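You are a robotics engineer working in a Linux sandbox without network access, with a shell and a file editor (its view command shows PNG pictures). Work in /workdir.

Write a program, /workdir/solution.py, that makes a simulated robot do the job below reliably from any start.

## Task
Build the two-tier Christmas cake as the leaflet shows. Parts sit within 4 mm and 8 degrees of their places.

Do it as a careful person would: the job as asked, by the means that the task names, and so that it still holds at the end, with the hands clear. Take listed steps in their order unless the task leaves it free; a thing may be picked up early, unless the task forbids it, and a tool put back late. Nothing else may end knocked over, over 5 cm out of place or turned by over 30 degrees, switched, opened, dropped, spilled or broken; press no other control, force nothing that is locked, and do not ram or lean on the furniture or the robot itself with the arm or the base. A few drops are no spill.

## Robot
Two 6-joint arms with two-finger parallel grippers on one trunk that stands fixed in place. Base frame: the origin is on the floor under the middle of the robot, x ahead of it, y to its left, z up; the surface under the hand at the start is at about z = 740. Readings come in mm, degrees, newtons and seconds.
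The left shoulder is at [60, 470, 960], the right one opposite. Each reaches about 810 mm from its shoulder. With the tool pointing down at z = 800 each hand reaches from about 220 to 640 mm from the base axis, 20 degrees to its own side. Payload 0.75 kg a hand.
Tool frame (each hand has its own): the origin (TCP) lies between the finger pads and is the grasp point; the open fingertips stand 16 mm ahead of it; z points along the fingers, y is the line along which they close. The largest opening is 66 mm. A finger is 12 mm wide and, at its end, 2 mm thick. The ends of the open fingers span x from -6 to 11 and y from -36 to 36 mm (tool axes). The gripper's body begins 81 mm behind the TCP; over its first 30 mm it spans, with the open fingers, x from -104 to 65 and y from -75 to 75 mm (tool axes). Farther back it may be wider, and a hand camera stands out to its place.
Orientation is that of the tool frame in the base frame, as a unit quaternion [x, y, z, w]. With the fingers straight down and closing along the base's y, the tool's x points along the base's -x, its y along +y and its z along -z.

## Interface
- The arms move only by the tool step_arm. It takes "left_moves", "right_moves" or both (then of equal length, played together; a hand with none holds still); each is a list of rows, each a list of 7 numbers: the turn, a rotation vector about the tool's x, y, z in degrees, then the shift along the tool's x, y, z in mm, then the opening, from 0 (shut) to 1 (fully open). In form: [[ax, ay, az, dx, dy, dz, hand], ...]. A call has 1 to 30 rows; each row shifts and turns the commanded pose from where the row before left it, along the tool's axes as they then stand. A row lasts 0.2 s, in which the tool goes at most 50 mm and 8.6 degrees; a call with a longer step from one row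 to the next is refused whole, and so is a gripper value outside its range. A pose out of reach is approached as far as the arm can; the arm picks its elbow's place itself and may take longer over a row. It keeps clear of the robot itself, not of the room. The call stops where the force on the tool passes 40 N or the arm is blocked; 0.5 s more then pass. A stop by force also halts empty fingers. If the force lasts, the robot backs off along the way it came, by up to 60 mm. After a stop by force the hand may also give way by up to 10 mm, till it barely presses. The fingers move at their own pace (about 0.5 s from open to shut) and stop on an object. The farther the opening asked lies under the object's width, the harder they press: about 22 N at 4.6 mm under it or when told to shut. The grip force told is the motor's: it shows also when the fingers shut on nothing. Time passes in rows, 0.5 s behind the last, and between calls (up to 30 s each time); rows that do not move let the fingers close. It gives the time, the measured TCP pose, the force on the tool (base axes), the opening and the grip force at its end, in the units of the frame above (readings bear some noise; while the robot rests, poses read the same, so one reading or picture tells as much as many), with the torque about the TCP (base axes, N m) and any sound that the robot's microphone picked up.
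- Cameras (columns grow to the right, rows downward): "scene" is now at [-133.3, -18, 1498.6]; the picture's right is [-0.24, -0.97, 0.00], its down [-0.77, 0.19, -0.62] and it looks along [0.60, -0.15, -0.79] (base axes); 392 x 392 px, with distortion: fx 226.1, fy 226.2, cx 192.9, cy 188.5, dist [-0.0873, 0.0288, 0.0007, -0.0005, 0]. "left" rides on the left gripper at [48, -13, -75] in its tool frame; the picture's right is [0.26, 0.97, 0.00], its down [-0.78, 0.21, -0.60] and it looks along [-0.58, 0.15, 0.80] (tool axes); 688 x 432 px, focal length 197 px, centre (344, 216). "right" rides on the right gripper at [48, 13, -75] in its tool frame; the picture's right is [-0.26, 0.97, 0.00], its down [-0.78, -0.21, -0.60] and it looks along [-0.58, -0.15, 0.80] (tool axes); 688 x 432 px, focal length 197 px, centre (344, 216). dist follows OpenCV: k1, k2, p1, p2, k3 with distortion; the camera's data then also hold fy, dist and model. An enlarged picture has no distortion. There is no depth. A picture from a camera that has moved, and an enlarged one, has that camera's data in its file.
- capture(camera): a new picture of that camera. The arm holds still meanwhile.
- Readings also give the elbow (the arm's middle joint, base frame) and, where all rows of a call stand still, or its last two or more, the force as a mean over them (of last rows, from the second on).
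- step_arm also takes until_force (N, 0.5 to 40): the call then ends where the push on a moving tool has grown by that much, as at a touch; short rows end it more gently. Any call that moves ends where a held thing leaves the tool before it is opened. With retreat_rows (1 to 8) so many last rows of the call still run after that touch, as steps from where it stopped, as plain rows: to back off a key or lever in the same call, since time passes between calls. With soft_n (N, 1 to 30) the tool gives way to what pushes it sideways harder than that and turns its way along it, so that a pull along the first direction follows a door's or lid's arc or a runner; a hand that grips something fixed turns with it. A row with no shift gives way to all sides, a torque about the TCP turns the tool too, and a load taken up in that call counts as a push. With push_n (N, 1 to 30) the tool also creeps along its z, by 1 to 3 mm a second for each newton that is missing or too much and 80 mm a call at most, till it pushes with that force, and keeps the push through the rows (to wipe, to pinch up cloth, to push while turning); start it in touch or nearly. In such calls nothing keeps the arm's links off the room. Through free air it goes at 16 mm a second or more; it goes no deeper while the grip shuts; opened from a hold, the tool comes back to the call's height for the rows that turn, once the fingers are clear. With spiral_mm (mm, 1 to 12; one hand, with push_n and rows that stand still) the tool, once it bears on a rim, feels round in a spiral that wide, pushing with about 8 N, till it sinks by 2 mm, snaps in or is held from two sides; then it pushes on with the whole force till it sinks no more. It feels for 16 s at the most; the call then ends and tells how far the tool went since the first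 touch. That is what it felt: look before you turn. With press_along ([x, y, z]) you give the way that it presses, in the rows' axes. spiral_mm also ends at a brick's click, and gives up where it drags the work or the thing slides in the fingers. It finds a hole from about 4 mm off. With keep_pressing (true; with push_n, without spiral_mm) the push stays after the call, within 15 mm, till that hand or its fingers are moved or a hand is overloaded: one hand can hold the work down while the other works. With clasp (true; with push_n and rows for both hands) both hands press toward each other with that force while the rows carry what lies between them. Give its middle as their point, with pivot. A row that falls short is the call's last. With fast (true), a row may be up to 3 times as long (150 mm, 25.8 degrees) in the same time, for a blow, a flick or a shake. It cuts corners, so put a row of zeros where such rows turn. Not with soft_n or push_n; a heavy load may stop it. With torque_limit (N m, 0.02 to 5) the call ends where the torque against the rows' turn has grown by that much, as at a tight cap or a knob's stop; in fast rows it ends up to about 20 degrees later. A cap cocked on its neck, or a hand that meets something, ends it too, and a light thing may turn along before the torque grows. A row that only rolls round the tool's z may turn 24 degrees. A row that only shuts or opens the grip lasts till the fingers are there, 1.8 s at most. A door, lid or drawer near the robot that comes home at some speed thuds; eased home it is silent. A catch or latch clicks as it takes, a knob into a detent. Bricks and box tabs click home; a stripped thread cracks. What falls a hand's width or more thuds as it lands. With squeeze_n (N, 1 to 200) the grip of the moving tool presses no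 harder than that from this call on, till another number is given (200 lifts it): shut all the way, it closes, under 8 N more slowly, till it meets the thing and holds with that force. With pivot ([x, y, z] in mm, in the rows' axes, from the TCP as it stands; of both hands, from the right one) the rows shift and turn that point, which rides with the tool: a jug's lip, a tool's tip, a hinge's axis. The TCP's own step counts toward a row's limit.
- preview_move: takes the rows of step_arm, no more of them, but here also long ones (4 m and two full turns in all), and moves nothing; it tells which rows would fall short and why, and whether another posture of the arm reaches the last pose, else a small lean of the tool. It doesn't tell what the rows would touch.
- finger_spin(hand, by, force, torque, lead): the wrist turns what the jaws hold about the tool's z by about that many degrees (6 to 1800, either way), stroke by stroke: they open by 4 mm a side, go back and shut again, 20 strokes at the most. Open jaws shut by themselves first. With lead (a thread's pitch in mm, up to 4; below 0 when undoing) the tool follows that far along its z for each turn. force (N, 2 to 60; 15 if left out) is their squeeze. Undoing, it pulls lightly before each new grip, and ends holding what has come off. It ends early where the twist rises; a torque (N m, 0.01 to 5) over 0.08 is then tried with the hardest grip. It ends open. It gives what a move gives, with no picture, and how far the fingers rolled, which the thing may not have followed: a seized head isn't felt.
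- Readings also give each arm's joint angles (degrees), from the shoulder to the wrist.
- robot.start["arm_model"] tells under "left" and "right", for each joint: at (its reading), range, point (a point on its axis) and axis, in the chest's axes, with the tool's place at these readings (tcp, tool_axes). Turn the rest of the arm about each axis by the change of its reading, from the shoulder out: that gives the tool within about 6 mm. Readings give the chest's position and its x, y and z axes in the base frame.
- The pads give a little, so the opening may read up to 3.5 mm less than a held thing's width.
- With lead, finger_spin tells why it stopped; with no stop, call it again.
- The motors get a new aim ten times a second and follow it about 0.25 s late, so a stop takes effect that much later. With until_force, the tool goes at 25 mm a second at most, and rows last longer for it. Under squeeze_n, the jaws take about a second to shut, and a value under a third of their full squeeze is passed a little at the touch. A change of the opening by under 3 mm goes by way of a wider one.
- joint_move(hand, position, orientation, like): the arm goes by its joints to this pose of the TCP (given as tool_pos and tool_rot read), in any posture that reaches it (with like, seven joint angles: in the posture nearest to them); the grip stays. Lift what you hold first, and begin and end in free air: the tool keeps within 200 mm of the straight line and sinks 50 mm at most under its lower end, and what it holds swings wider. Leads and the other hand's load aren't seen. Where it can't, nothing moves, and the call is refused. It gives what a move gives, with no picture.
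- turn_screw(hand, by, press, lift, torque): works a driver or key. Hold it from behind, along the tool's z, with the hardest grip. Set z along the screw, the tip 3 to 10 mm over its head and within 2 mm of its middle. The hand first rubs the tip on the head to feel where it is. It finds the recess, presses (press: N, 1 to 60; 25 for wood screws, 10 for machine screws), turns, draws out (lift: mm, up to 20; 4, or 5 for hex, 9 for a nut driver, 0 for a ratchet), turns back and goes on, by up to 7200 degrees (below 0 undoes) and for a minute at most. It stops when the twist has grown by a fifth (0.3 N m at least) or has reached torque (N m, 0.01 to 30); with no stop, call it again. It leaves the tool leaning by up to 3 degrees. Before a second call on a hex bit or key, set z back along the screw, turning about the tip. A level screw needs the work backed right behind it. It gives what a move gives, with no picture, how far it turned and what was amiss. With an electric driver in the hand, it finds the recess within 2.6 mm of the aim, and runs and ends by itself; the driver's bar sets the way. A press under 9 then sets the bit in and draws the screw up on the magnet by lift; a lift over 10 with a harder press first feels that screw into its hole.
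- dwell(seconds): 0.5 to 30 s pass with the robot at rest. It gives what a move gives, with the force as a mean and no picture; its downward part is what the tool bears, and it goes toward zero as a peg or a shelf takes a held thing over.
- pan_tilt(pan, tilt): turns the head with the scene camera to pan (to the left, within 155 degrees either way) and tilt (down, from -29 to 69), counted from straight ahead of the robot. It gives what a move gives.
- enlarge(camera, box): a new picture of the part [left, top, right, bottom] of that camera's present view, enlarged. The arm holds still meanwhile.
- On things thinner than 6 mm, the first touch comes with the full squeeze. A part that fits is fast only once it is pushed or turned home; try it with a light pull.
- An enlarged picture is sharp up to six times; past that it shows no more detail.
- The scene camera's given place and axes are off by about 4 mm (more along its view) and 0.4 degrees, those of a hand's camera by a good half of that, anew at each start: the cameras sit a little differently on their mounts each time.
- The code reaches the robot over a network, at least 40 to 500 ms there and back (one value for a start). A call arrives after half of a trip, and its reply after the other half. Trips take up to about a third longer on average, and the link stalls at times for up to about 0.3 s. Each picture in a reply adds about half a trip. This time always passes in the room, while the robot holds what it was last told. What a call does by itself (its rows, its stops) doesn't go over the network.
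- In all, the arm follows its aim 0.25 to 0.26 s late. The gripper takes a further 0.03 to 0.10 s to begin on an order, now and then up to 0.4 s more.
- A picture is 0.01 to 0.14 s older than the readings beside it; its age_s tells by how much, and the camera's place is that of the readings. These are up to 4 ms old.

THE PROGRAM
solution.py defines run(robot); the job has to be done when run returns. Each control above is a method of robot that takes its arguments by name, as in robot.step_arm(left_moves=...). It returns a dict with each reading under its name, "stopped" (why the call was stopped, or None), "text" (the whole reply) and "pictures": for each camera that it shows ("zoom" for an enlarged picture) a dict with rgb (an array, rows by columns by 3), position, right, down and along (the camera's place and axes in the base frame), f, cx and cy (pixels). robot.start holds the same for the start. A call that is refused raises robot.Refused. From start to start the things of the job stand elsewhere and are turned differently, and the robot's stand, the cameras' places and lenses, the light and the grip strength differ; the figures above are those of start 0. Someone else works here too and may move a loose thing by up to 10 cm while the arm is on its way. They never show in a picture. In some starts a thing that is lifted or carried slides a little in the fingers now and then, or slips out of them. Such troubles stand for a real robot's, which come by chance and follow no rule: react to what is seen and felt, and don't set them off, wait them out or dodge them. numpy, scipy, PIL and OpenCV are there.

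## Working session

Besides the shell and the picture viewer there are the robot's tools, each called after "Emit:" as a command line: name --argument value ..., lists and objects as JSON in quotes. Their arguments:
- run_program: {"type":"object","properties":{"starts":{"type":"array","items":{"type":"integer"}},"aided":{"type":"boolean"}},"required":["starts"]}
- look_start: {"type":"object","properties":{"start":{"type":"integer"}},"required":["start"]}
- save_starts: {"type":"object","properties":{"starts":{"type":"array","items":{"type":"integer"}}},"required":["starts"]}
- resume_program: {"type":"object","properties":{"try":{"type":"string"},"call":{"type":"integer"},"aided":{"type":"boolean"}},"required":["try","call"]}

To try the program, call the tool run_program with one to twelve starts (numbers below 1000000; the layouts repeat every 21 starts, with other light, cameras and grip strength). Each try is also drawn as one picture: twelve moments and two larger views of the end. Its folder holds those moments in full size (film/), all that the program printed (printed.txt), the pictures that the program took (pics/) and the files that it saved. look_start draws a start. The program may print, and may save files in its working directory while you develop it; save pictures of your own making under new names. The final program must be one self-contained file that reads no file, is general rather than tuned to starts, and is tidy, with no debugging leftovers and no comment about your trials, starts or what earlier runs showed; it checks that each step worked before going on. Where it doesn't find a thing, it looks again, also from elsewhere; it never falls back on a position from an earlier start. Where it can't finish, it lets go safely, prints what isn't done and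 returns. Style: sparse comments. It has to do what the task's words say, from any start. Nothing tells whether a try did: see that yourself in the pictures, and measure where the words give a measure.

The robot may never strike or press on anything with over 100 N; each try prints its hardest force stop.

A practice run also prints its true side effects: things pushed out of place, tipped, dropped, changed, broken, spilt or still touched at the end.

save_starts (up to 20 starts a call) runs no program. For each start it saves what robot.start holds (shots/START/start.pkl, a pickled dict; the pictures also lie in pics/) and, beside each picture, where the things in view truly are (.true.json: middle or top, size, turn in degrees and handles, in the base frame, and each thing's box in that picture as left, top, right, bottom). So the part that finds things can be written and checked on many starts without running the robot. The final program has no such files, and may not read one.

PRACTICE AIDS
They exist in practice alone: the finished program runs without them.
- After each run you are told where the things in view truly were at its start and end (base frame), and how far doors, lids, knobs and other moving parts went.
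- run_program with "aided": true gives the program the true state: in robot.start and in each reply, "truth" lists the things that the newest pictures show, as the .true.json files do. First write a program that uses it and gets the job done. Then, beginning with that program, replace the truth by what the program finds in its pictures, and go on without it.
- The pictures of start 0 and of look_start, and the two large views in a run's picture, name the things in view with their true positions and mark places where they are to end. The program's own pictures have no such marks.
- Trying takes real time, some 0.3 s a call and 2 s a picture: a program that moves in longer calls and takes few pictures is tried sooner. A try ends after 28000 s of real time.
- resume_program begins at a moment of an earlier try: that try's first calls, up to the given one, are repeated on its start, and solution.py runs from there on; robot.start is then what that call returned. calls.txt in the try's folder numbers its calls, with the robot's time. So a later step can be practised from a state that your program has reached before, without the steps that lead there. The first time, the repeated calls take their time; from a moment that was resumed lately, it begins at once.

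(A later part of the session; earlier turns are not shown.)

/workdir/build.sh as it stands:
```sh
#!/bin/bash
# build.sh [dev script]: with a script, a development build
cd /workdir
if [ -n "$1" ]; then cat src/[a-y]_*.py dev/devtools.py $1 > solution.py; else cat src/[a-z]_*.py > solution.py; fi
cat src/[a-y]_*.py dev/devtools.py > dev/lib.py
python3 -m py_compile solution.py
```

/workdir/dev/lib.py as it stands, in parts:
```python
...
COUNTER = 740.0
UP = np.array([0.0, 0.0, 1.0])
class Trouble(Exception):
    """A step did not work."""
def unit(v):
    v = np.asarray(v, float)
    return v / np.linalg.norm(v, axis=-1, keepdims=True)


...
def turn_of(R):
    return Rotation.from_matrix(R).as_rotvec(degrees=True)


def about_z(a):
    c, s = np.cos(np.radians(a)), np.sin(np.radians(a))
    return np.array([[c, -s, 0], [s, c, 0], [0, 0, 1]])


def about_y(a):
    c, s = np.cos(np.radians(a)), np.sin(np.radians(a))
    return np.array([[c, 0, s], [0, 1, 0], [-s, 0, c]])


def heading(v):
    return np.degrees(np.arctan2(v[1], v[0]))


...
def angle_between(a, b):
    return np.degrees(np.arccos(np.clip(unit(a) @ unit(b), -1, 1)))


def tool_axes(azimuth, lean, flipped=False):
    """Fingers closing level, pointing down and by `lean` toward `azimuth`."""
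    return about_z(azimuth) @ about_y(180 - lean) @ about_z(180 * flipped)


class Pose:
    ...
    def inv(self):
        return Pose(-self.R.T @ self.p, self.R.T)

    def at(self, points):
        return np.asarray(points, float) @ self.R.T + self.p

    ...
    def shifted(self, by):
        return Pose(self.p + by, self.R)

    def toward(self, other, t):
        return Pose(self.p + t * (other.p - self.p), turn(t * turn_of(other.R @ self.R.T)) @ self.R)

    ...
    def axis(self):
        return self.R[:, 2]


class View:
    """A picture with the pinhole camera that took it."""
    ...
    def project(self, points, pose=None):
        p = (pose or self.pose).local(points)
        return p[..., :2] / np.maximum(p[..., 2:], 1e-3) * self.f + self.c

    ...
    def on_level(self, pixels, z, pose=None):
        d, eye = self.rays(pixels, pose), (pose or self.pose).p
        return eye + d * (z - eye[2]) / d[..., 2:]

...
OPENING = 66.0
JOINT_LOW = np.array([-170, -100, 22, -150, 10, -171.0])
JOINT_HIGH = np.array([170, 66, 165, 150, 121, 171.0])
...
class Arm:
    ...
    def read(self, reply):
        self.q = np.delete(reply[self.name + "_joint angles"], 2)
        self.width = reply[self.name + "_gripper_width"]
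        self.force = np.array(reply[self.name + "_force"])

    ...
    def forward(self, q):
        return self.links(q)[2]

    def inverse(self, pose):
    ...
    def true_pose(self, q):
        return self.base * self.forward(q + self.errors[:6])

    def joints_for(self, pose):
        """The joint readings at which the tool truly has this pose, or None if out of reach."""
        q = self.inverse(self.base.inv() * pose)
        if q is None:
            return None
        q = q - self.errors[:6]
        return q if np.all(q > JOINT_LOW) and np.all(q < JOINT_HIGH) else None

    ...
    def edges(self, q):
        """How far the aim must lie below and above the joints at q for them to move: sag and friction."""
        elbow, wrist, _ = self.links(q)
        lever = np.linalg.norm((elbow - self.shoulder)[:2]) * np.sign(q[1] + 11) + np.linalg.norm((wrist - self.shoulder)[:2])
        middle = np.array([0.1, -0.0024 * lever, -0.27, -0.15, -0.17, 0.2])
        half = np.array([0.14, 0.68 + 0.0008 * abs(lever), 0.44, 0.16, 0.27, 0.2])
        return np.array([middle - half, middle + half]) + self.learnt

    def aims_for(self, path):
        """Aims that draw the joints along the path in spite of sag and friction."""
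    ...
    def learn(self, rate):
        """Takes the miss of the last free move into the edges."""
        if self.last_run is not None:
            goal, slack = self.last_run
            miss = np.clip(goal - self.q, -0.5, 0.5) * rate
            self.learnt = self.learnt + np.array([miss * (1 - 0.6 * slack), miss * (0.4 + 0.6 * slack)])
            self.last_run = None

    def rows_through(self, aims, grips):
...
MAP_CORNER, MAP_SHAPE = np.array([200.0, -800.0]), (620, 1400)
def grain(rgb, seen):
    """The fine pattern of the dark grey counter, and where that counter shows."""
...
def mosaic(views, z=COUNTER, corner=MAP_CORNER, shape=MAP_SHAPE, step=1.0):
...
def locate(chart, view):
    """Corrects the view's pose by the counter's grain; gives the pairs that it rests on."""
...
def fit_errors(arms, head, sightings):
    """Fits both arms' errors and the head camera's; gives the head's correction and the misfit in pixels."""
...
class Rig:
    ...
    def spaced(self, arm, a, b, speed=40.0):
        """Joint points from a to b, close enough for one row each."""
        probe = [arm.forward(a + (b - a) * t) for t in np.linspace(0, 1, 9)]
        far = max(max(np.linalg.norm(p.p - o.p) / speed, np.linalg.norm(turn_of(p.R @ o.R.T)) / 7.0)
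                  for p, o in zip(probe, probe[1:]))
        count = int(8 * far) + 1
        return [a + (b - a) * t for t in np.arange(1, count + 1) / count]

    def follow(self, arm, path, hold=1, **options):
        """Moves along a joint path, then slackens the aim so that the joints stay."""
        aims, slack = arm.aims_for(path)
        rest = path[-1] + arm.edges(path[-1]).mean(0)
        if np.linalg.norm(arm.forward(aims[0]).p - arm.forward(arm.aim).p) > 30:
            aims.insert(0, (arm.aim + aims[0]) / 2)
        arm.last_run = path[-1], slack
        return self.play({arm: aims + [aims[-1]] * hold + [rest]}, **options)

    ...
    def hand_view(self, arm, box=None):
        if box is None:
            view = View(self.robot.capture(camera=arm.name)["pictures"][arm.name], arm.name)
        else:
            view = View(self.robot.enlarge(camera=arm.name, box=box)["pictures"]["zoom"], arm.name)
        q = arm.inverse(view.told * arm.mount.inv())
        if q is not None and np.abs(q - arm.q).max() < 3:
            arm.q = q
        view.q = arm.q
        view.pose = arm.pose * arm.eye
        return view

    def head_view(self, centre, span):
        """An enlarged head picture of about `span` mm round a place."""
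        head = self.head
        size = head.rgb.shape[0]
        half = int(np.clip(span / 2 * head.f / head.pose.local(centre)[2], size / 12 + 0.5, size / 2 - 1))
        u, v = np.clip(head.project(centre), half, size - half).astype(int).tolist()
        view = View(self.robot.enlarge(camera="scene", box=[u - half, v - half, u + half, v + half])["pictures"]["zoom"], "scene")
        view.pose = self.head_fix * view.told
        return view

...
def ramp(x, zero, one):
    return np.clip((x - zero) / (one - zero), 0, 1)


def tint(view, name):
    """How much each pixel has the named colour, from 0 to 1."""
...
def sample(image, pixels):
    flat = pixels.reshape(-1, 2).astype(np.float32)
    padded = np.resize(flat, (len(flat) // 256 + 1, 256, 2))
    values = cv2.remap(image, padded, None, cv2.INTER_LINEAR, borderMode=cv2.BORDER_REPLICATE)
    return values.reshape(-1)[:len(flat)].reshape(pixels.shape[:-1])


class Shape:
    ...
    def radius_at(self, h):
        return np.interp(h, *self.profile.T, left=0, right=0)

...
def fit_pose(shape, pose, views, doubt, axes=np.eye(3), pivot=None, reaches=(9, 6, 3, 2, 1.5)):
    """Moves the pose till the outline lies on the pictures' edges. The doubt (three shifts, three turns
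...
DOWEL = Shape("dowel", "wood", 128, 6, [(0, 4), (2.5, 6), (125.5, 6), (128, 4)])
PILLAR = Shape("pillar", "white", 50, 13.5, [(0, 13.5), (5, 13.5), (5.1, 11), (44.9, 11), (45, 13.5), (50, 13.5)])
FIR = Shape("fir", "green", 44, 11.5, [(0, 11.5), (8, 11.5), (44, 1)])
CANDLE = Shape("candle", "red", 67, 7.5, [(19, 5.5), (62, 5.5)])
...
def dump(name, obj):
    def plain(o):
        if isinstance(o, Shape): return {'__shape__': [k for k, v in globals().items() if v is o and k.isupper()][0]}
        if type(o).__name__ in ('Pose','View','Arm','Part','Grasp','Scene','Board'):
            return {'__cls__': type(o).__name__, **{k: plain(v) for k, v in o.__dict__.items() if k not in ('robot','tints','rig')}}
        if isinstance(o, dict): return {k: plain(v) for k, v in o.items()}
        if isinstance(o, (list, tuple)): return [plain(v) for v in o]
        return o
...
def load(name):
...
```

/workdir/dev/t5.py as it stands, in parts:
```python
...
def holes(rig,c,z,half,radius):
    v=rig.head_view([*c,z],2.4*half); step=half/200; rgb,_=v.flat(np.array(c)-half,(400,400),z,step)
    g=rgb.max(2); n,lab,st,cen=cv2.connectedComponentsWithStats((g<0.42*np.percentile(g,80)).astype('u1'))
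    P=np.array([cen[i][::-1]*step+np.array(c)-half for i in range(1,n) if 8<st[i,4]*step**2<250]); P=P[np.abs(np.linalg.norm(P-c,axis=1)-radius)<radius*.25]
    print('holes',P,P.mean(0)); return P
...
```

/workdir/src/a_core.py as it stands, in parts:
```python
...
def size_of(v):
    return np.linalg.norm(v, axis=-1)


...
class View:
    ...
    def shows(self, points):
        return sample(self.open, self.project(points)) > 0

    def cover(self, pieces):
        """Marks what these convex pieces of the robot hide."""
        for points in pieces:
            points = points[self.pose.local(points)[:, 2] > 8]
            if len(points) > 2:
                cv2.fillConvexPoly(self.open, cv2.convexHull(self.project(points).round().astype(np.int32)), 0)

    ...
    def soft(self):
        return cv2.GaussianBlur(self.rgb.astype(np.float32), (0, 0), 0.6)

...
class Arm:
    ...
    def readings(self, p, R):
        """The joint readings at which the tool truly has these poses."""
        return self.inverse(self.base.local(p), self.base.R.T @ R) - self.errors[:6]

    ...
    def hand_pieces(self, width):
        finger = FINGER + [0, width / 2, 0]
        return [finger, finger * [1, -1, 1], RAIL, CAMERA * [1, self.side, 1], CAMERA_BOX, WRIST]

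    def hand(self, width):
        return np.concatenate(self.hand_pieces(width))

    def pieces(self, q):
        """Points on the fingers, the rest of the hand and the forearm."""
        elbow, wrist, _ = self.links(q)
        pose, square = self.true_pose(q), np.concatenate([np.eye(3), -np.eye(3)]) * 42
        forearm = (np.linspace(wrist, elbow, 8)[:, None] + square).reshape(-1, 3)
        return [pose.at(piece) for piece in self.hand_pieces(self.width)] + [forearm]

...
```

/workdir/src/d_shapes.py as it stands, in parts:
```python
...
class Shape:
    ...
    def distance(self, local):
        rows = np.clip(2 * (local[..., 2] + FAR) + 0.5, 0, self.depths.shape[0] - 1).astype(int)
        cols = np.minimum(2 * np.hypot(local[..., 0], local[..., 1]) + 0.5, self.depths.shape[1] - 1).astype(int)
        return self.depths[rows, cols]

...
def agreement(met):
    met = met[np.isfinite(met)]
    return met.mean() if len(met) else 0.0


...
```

```bash
cd /workdir && rm src/c_rig.py && cat > src/e_world.py <<'E'


# ---------------------------------------------------------------- what stands on the counter

BOARD_TOP = COUNTER + 18
VOXEL, VOXEL_CORNER, VOXEL_COUNT = 8.0, np.array([330.0, -660.0, COUNTER + 4]), (62, 158, 42)
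# How a loose part may rest: its tilt, the height of its foot over the ground, the heights at which its colour shows.
RESTS = {DOWEL: [(0, -15, (60, 122)), (90, 6, (5, 123))], CANDLE: [(0, -15, (23, 55)), (92.7, 8.2, (21, 55))],
         PILLAR: [(0, 0, (4, 46)), (90, 13.5, (3, 47))], FIR: [(0, 0, (3, 28)), (109, 14.5, (3, 30))]}


class Part:
    def __init__(self, shape, pose):
        self.shape, self.pose, self.seat = shape, pose, None

    @property
    def middle(self):
        return self.pose.at([0, 0, self.shape.length / 2])

    @property
    def top(self):
        return self.pose.at([0, 0, self.shape.length])

    @property
    def skin(self):
        return self.pose.at(self.shape.skin)

    @property
    def tilt(self):
        return angle_between(self.pose.axis, UP)


def dark_spots(view):
    """Middles and areas of the compact dark spots on white, in pixels."""
    low = view.soft.min(2)
    around = cv2.morphologyEx(low, cv2.MORPH_CLOSE, np.ones((29, 29), np.uint8))
    dark = (low < 0.72 * around) & (around > 0.55 * view.bright) & (view.open > 0)
    _, _, stats, middles = cv2.connectedComponentsWithStats(dark.astype(np.uint8))
    compact = stats[1:, 4] > 0.55 * stats[1:, 2] * stats[1:, 3]
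    return middles[1:][compact], stats[1:, 4][compact]


def best_views(views, point, count=2):
    """The sharpest views of a point: so many from the head, and as many from the hands."""
    def sharpness(view):
        return view.f / size_of(view.pose.p - point) * view.shows(point + 25 * np.r_[np.eye(3), -np.eye(3)]).mean() ** 2

    ranked = sorted((v for v in views if v.shows(point)), key=sharpness, reverse=True)
    return [v for v in ranked if v.camera == "scene"][:max(count - 1, 1)] + [v for v in ranked if v.camera != "scene"][:count]


def bar_score(shape, band, feet, axis, views):
    """How much the views show a bar of the shape's colour and width from each foot along the axis."""
    heights = np.linspace(*band, 5)
    radii = shape.radius_at(heights)[:, None]
    total, weight = np.zeros((2, len(feet)))
    for view in views:
        line = feet[:, None] + heights[:, None] * axis
        shown = view.shows(line).mean(1)
        use = shown > 0.7
        if use.any():
            line = line[use]
            side = unit(np.cross(axis, line - view.pose.p))
            score = 1.0
            for sign in (-1, 1):
                inner, outer = (sample(view.soft, view.project(line + sign * side * r)) for r in (0.55 * radii, radii + 4))
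                step = size_of(inner - outer) / (25 + 0.35 * size_of(inner))
                score = np.minimum(score, tint(inner, shape.colour, view.bright) * ramp(step, 0.05, 0.6))
            total[use] += score.mean(1)
            weight[use] += 1
    return total / (weight + 0.4)


class World:
    def __init__(self):
        self.parts, self.boards, self.clutter = [], [], None

    def of(self, shape):
        return [part for part in self.parts if part.shape is shape]

    def room(self, points, skip=None, flats=1.0, clutter=True):
        """Each point's distance from the things. That from the counter and the boards counts `flats` times."""
        flat = points.reshape(-1, 3)
        x, y, z = np.ascontiguousarray(flat.T)
        room = z - COUNTER
        low = np.flatnonzero(z < BOARD_TOP + FAR)
        for pose, half in self.boards:
            out = np.abs(pose.local(flat[low])) - half
            room[low] = np.minimum(room[low], size_of(np.maximum(out, 0)) + np.minimum(out.max(1), 0))
        room = np.minimum(room * flats, FAR)
        for part in self.parts:
            if part is not skip:
                skin = part.skin
                a, b = skin.min(0) - FAR, skin.max(0) + FAR
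                near = np.flatnonzero((z < b[2]) & (y > a[1]) & (y < b[1]) & (x > a[0]) & (x < b[0]))
                if len(near):
                    room[near] = np.minimum(room[near], part.shape.distance(part.pose.local(flat[near])))
        if clutter and self.clutter is not None:
            cell = [np.clip((v - c) / VOXEL + 0.5, 0, n - 1).astype(int) for v, c, n in zip((x, y, z), VOXEL_CORNER, VOXEL_COUNT)]
            room = np.minimum(room, self.clutter[tuple(cell)])
        return room.reshape(points.shape[:-1])

    def hides(self, skip=None):
        def hidden(points, eye):
            way = unit(eye - points)[:, None] * np.r_[0:30:3, 30:150:8][:, None]
            return (self.room(points[:, None] + way, skip, clutter=False) < -0.9).any(1)

        return hidden

    def ground(self, xy):
        """The height of the surface at each place."""
        z = np.full(len(xy), COUNTER)
        for pose, half in self.boards:
            z[(np.abs((xy - pose.p[:2]) @ pose.R[:2, :2]) < half[:2]).all(1)] = BOARD_TOP
        for part in self.parts:
            for shape, radius, height in ((LARGE_CAKE, 91, 76), (PLATE, 76, 4), (SMALL_CAKE, 40, 50)):
                if part.shape is shape:
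                    on = size_of(xy - part.pose.p[:2]) < radius
                    z[on] = np.maximum(z[on], part.pose.p[2] + height)
        return z

    def find_boards(self, views):
        wood = np.ones(MAP_SHAPE, bool)
        for group in ([v for v in views if v.camera == "scene"], [v for v in views if v.camera != "scene"]):
            rgb, seen = mosaic(group, BOARD_TOP)
            wood &= np.where(seen, tint(cv2.blur(rgb, (3, 3)).astype(np.float32), "wood", 255) > 0.5, group[0].camera != "scene")
        wood = cv2.morphologyEx(wood.astype(np.uint8), cv2.MORPH_OPEN, np.ones((9, 9), np.uint8))
        self.boards = []
        for contour in cv2.findContours(wood, cv2.RETR_EXTERNAL, cv2.CHAIN_APPROX_SIMPLE)[0]:
            middle, sides, angle = cv2.minAreaRect(np.ascontiguousarray(contour[:, 0, ::-1]))
            if cv2.contourArea(contour) > 15000 and min(sides) > 120:
                pose = Pose([*(MAP_CORNER + middle), COUNTER], about_z(angle))
                self.boards.append((pose, np.array([sides[0] / 2, sides[1] / 2, BOARD_TOP - COUNTER])))

    def find_disc(self, shape, views):
        """Finds a cake or the plate by its square of holes."""
        hole, place = shape.marks[0]
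        radius, guesses = place.p[0], []
        for view in views:
            pixels, areas = dark_spots(view)
            for ground in (COUNTER, BOARD_TOP):
                spots = view.on_level(pixels, ground + place.p[2])
                ratio = areas * (size_of(spots - view.pose.p) / view.f / hole.radius) ** 2 / np.pi
                spots = spots[(ratio > 0.25) & (ratio < 3)][:, :2]
                for a, b in itertools.combinations(spots, 2):
                    middle, arm = (a + b) / 2, (a - b) / 2
                    if abs(size_of(arm) - radius) < 0.4 + radius / 40:
                        others = [size_of(spots - middle - s * arm[::-1] * [-1, 1]).min() < 2.2 for s in (-1, 1)]
                        if any(others) and self.ground(middle[None])[0] == ground:
                            guesses.append((sum(others), Pose([*middle, ground], about_z((heading(arm) + 0.0) % 90))))
        tried, fits = [], []
        for _, pose in sorted(guesses, key=lambda guess: -guess[0]):
            if len(tried) < 8 and all(size_of(pose.p - p) > 5 for p in tried):
                tried.append(pose.p)
                pose, met = fit_pose(shape, pose, best_views(views, pose.at([0, 0, place.p[2]])), [2, 2, 0.2, 0.1, 0.1, 2],
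                                     hidden=self.hides())
                fits.append((agreement(met), pose))
        quality, pose = max(fits, key=lambda fit: fit[0], default=(0, None))
        if quality > 0.45:
            self.parts.append(Part(shape, pose))

    def find_parts(self, shape, views, wanted):
        """Searches every surface for loose parts, standing or lying."""
        xy = np.mgrid[225:740:3, -650:440:3].reshape(2, -1).T.astype(float)
        ground, fits = self.ground(xy), []
        for tilt, rise, band in RESTS[shape]:
            centre, guesses = np.mean(band), []
            places = np.c_[xy, ground + rise + centre * np.cos(np.radians(tilt))][(rise >= 0) | (ground == BOARD_TOP)]
            coloured, seen = np.zeros((2, len(places)))
            for view in views:
                share = cv2.dilate(tint(view.soft, shape.colour, view.bright), np.ones((11, 11), np.uint8))
                shown = view.shows(places)
                coloured, seen = coloured + shown * sample(share, view.project(places)), seen + shown
            places = places[coloured > 0.45 * np.maximum(seen, 1)]
            places = places[self.room(places, clutter=False) > 2]
            yaws = {DOWEL: range(0, 180, 4), PILLAR: range(0, 180, 15)}.get(shape, range(0, 360, 15))
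            for R in [about_z(yaw) @ about_y(tilt) for yaw in yaws] if tilt else [np.eye(3)]:
                feet = places - centre * R[:, 2]
                score = bar_score(shape, band, feet, R[:, 2], views)
                guesses += [(score[i], places[i], Pose(feet[i], R)) for i in np.argsort(-score)[:150] if score[i] > 0.15]
            tried = []
            for _, place, pose in sorted(guesses, key=lambda guess: -guess[0]):
                if len(tried) < wanted + 4 and all(size_of(place - p) > 14 or pose.axis @ a < 0 for p, a in tried):
                    tried.append((place, pose.axis))
                    near = best_views(views, place)
                    sway = 2.5 if shape is CANDLE else 0.5
                    pose, met = fit_pose(shape, pose, near, [3, 3, 0.5, sway, sway, 6 if tilt else 0.1], hidden=self.hides())
                    bar = bar_score(shape, band, pose.p[None], pose.axis, near)[0] * (1 + 0.4 / max(len(near), 1))
                    fits.append((agreement(met) * min(1, 0.4 + bar) * min(1, 0.5 + 0.25 * len(near)), Part(shape, pose)))
            if sum(quality > 0.7 for quality, _ in fits) >= wanted and rise < 0:
                break
        for quality, part in sorted(fits, key=lambda fit: -fit[0]):
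            core = part.pose.at(np.outer(np.linspace(0.3, 0.9, 7), [0, 0, shape.length]))
            if wanted and quality > 0.42 and self.room(core, clutter=False).min() > 1:
                part.quality = quality
                self.parts.append(part)
                wanted -= 1

    def find_clutter(self, views):
        """Whatever else hides the counter from every camera is something to keep away from."""
        self.clutter = None
        cells = np.moveaxis(np.indices(VOXEL_COUNT), 0, -1) * VOXEL + VOXEL_CORNER
        solid, seen = np.ones(VOXEL_COUNT, bool), np.zeros(VOXEL_COUNT, bool)
        for view in views:
            high, low = (f(cv2.blur(view.soft, (5, 5)), 2) for f in (np.max, np.min))
            stone = (high - low < 0.35 * high + 6) & (low < 0.55 * view.bright)
            shown = view.shows(cells)
            solid &= ~(shown & (sample(stone.astype(np.uint8), view.project(cells)) > 0))
            seen |= shown
        known = self.ground(cells[:, :, 0, :2].reshape(-1, 2)).reshape(VOXEL_COUNT[:2]) > COUNTER
        known = ndimage.binary_dilation(known, np.ones((3, 3)), 3) | (self.room(cells[:, :, 1] + [0, 0, 20]) < 14)
        footing = ndimage.binary_opening(solid[..., 0] & seen[..., 0] & ~known, np.ones((2, 2)))
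        solid = np.logical_and.accumulate(solid, 2) & footing[..., None]
        solid[[0, -1]], solid[:, [0, -1]], solid[..., -1] = False, False, False
        if solid.any():
            self.clutter = ndimage.distance_transform_edt(~solid) * VOXEL - VOXEL / 2
            self.clutter[0] = np.maximum(self.clutter[0], FAR)
E
cat > src/f_rig.py <<'E'


# ---------------------------------------------------------------- moving and looking

class Rig:
    def __init__(self, robot, world):
        self.robot, self.world = robot, world
        self.left, self.right = self.arms = Arm("left", robot.start), Arm("right", robot.start)
        self.head, self.head_fix = None, Pose([0, 0, 0])

    def other(self, arm):
        return self.left if arm is self.right else self.right

    def note(self, reply):
        for arm in self.arms:
            arm.read(reply)
        self.track_loads()
        return reply

    def track_loads(self):
        for arm in self.arms:
            if arm.load:
                arm.load.pose = arm.pose * arm.grasp

    def play(self, paths, **options):
        """Sends each arm's command through its joint path, one row a point. Gives why it stopped, if it did."""
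        count = max(len(path) for path in paths.values())
        for first in range(0, count, 30):
            index = np.arange(first, min(first + 30, count))
            moves = {arm.name + "_moves": arm.rows_through(np.asarray(path)[np.minimum(index, len(path) - 1)])
                     for arm, path in paths.items()}
            reply = self.note(self.robot.step_arm(**moves, **options))
            why = reply["stopped"] or next((key for key in reply if "out of reach" in key), None)
            if why:
                for arm in paths:
                    arm.aim, arm.in_step, arm.last_run = arm.q, False, None
                return why
        return None

    def jump(self, arm, q):
        """Goes by the joints, after which the command is known exactly."""
        pose = arm.forward(q)
        self.note(self.robot.joint_move(hand=arm.name, position=pose.p.tolist(), like=np.insert(q, 2, 0).tolist(),
                                        orientation=Rotation.from_matrix(pose.R).as_quat().tolist()))
        arm.aim, arm.in_step, arm.last_run = q, True, None

    def resync(self, arm):
        if not arm.in_step:
            try:
                self.jump(arm, arm.q + arm.edges(arm.q).mean(0))
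            except self.robot.Refused:
                pass

    def follow(self, arm, path, **options):
        """Moves along a joint path, then slackens the aim so that the joints stay."""
        self.resync(arm)
        aims, slack = arm.aims_for(path)
        aims = self.spaced(arm, arm.aim, aims[0], 40, False) + aims[1:] + [aims[-1], path[-1] + arm.edges(path[-1]).mean(0)]
        arm.last_run = path[-1], slack
        why = self.play({arm: aims}, **options)
        if why:
            raise Trouble(f"the {arm.name} arm stopped: {why}")

    @staticmethod
    def shares(rows, ease):
        steps = np.ones(int(rows) + 1)
        if ease and rows > 0.5:
            steps = np.concatenate([[0.3, 0.65], steps[1:], [0.65, 0.3]])
        return np.cumsum(steps) / steps.sum()

    def spaced(self, arm, a, b, speed, ease=True):
        """Joint points from a to b, close enough for one row each."""
        probe = [arm.forward(a + (b - a) * t) for t in np.linspace(0, 1, 9)]
        rows = 8 * max(max(size_of(p.p - o.p) / speed, size_of(turn_of(p.R @ o.R.T)) / 7) for p, o in zip(probe, probe[1:]))
        return [a + (b - a) * t for t in self.shares(rows, ease)]

    def line(self, arm, a, goal, speed, ease=False):
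        """Joint points that take the tool straight from the joints a to the goal, or None."""
        start = arm.true_pose(a)
        rows = max(size_of(goal.p - start.p) / speed, size_of(turn_of(goal.R @ start.R.T)) / 4)
        poses = [start.toward(goal, t) for t in self.shares(rows, ease)]
        path = arm.readings(np.array([pose.p for pose in poses]), np.array([pose.R for pose in poses]))
        give = np.array([0, 1.5, 3, 3, 3, 2]) * np.linspace(1, 0, len(path) + 1)[1:, None]
        sound = np.all((path > JOINT_LOW - give) & (path < JOINT_HIGH + give)) and np.abs(np.diff([a, *path], axis=0)).max() < 40
        return list(path) if sound else None

    def glide(self, arm, goal, speed=7.0, **options):
        path = self.line(arm, arm.q, goal, speed)
        if path is None:
            raise Trouble(f"the {arm.name} arm cannot reach a place")
        self.follow(arm, path, **options)

    def settle(self, arm, goal, speed=7.0, within=1.0, tries=3):
        """Glides through free air and corrects the miss that the hand's camera tells."""
        for _ in range(tries):
            self.glide(arm, goal, speed)
            self.hand_view(arm)
            miss = size_of(arm.pose.p - goal.p)
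            if miss > 6:
                arm.in_step, arm.last_run, arm.learnt = False, None, arm.learnt / 2
            arm.learn(0.5)
            if miss < within:
                break
        return miss

    def raised(self, arm, q, rise):
        """The same tool axes higher up, drawn in toward the shoulder as far as the reach asks."""
        pose = arm.true_pose(q)
        inward = unit((arm.shoulder - pose.p) * [1, 1, 0])
        for pull in np.arange(0, rise + 1, 15):
            high = arm.joints_for(pose.shifted(UP * rise + inward * pull))
            if high is not None and np.abs(high - q).max() < 100:
                return high
        return None

    def route(self, arm, goal, margin=16.0):
        """A joint path to the goal that keeps the arm and its load clear of things and of the other arm."""
        other = self.other(arm)
        tree = cKDTree(other.body(other.q))
        level = arm.load is not None and arm.load.shape.radius > 30

        def room(q):
            body = arm.body(q)
            return min(self.world.room(body, arm.load).min(), tree.query(body, distance_upper_bound=60)[0].min() * 0.6)

        ends = [(arm.true_pose(q).p, room(q) - 2) for q in (arm.q, goal)]

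        @functools.cache
        def leg(a, b):
            a, b = np.array(a), np.array(b)
            path = self.line(arm, a, arm.true_pose(b), 18, True) if level else self.spaced(arm, a, b, 26 if arm.load else 34)
            for q in path or []:
                tool = arm.true_pose(q).p
                if room(q) < min(margin, *(clear + 0.2 * size_of(tool - place) for place, clear in ends)):
                    return None
            return path

        rises = (0, 40, 80, 130, 200)
        first, last = ([q if not rise else self.raised(arm, q, rise) for rise in rises] for q in (arm.q, goal))
        for by_park in (False, True):
            for i, j in sorted(itertools.product(range(len(rises)), repeat=2), key=sum):
                if first[i] is not None and last[j] is not None:
                    stops = [arm.q] + [first[i]] * (i > 0) + [self.parked(arm)] * by_park + [last[j]] * (j > 0) + [goal]
                    legs = [leg(tuple(a), tuple(b)) for a, b in zip(stops, stops[1:])]
                    if all(legs):
                        return sum(legs, [])
        return None

    def go(self, arm, goal):
        q = arm.joints_for(goal) if isinstance(goal, Pose) else goal
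        path = None if q is None else self.route(arm, q) or self.route(arm, q, 8.0)
        if path is None:
            raise Trouble(f"no free way for the {arm.name} arm")
        self.follow(arm, path)
        if np.abs(arm.q - q).max() > 12:
            self.jump(arm, q)

    def parked(self, arm):
        return arm.inverse(np.array([290, -590 * arm.side, 1050]), tool_axes(0, 0))

    def park(self, arm):
        if np.abs(arm.q - self.parked(arm)).max() > 5:
            self.go(arm, self.parked(arm))

    def set_grip(self, arm, width, wait=0):
        self.resync(arm)
        arm.grip = np.clip(width / OPENING, 0, 1)
        self.play({arm: [arm.aim] * (1 + wait)})

    def covered(self, view):
        for arm in self.arms:
            view.cover(arm.pieces(arm.q))
        return view

    def hand_view(self, arm, points=None):
        """A picture from the hand, enlarged round the points. Its pose is the best reading of the joints."""
        if points is None:
            data = self.robot.capture(camera=arm.name)["pictures"][arm.name]
        else:
            whole = np.array([344, 216])
            local = (arm.pose * arm.eye).local(points)
            pixels = np.clip(local[:, :2] / np.maximum(local[:, 2:], 5) * 197, -whole, whole) + whole
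            half = whole * np.clip((np.ptp(pixels, axis=0) / whole / 2).max(), 1 / 6, 0.99)
            middle = np.clip((pixels.min(0) + pixels.max(0)) / 2, half, 2 * whole - half)
            box = np.round([*(middle - half), *(middle + half)]).astype(int).tolist()
            data = self.robot.enlarge(camera=arm.name, box=box)["pictures"]["zoom"]
        view = View(data, arm.name)
        tool = view.told * arm.mount.inv()
        q = arm.inverse(tool.p, tool.R)
        if np.abs(q - arm.q).max() < 4:
            arm.q = q
        view.q, view.pose = arm.q, arm.pose * arm.eye
        self.track_loads()
        return self.covered(view)

    def head_view(self, centre, span):
        """An enlarged head picture of about `span` mm round a place."""
        size = self.head.rgb.shape[0]
        half = int(np.clip(span / 2 * self.head.f / self.head.pose.local(centre)[2], size / 12 + 0.5, size / 2 - 1))
        u, v = np.clip(self.head.project(centre), half, size - half).astype(int).tolist()
        view = View(self.robot.enlarge(camera="scene", box=[u - half, v - half, u + half, v + half])["pictures"]["zoom"], "scene")
        view.pose = self.head_fix * view.told
        return self.covered(view)

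    def views_of(self, points, arms, border=15):
        box = np.array(list(itertools.product(*zip(points.min(0) - border, points.max(0) + border))))
        return [self.hand_view(arm, box) for arm in arms] + [self.head_view(box.mean(0), np.ptp(box, axis=0).max())]

    def head_survey(self):
        return [self.head_view([x, y, COUNTER], 400) for x in (610, 370) for y in (330, -540, 40, -250)]

    def overhead_survey(self, shift=0):
        """Looks straight down on the counter, strip by strip."""
        views = []
        for strips in ({self.left: 80, self.right: -460}, {self.left: 270, self.right: -100}, {self.right: -280}):
            paths = {}
            for arm, y in strips.items():
                pose = Pose([460 + shift, y + shift - arm.side * 90, 1035], tool_axes(90 * arm.side, 2))
                paths[arm] = self.spaced(arm, arm.aim, arm.inverse(pose.p, pose.R), 40)
                paths[arm] += paths[arm][-1:] * 2
            self.play(paths)
            for arm, y in strips.items():
                strip = [[x, y + shift + side, COUNTER] for x in (220, 720) for side in (-110, 110)]
                views.append(self.hand_view(arm, np.array(strip)))
        self.play({arm: self.spaced(arm, arm.aim, self.parked(arm), 40) for arm in self.arms})
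        return views

    def calibrate(self):
        """Fits the arms' and cameras' errors on the counter's grain. Gives the head's views of the counter."""
        for arm in self.arms:
            self.jump(arm, self.parked(arm))
        self.note(self.robot.pan_tilt(pan=-7, tilt=50))
        self.head = View(self.robot.capture(camera="scene")["pictures"]["scene"], "scene")
        views = self.head_survey()
        chart, sightings = grain(*mosaic(views))[0], []
        stations = [(350, 430, 950, 0, 0, 0), (500, 330, 960, 10, 35, 20), (480, 270, 950, 50, 45, -70),
                    (330, 180, 930, 60, 10, -60), (330, 200, 960, 40, 40, -150), (480, 420, 960, -25, 40, -120),
                    (420, 200, 980, 10, 20, 80), (380, 330, 940, 90, 35, 60)]
        for x, y, z, azimuth, lean, roll in stations:
            paths = {}
            for arm in self.arms:
                q = arm.inverse(np.array([x, -y * arm.side, z]), tool_axes(azimuth * arm.side, lean) @ about_z(roll * arm.side))
                paths[arm] = self.spaced(arm, arm.aim, q, 40) + [q]
            self.play(paths)
            for arm in self.arms:
                view = self.hand_view(arm)
                pairs = locate(chart, view)
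                if pairs is not None:
                    sightings.append((arm, view, *pairs))
        self.play({arm: self.spaced(arm, arm.aim, self.parked(arm), 40) for arm in self.arms})
        if any(sum(seen[0] is arm for seen in sightings) < 3 for arm in self.arms):
            raise Trouble("the cameras could not be matched on the counter")
        self.head_fix, misfit = fit_errors(self.arms, self.head.told.p, sightings)
        for view in views + [self.head]:
            view.pose = self.head_fix * view.told
        print(f"calibrated on {len(sightings)} pictures, misfit {misfit:.2f} px")
        return views
E
python3 - <<'E'
s=open('/workdir/dev/devtools.py').read()
s=s.replace("'Scene','Board')","'World','Seat')").replace("not in ('robot','tints','rig')","not in ('robot','soft','rig','bright')")
open('/workdir/dev/devtools.py','w').write(s)
E
cat > dev/t6.py <<'E'
def run(robot):
    world=World(); rig=Rig(robot,world)
    views=rig.calibrate()+rig.overhead_survey()
    dump('cal.pkl',dict(views=views,arms=rig.arms,head=rig.head,fix=rig.head_fix))
E
./build.sh dev/t6.py; python3 - <<'E'
import sys; sys.path.insert(0,'dev')
from lib import *
st=pickle.load(open('shots/0/start.pkl','rb'))
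class Rb: start=st
rig=Rig(Rb,World())
print(len(rig.left.hand(30)),[len(p) for p in rig.left.hand_pieces(3)],[len(s.skin) for s in (DOWEL,PILLAR,FIR,CANDLE,PLATE,SMALL_CAKE,LARGE_CAKE)])
for arm,y in ((rig.left,80),(rig.left,270),(rig.right,-100),(rig.right,-280),(rig.right,-460)):
    pose = Pose([460, y - arm.side * 90, 1035], tool_axes(90 * arm.side, 2)); q=arm.inverse(pose.p,pose.R); print(q,arm.forward(q).p,rig.parked(arm))
E
```

```text
554 [146, 146, 95, 25, 54, 88] [45, 81, 21, 31, 281, 167, 760]
[ 36.23  29.21  52.78   1.62  96.83 -53.56] [ 460.  170. 1035.] [-27.55 -18.87 111.5    0.    87.37 -27.55]
[ 14.45  10.41  81.47   1.94  87.62 -75.63] [ 460.  360. 1035.] [-27.55 -18.87 111.5    0.    87.37 -27.55]
[ 34.32  26.12  57.86   1.66  94.89 -55.53] [ 460. -190. 1035.] [-27.55 -18.87 111.5    0.    87.37 -27.55]
[ 13.09   9.94  82.12   1.95  87.49 -76.98] [ 460. -370. 1035.] [-27.55 -18.87 111.5    0.    87.37 -27.55]
[ -12.27    9.67   82.48    1.96   88.27 -102.33] [ 460. -550. 1035.] [-27.55 -18.87 111.5    0.    87.37 -27.55]
```

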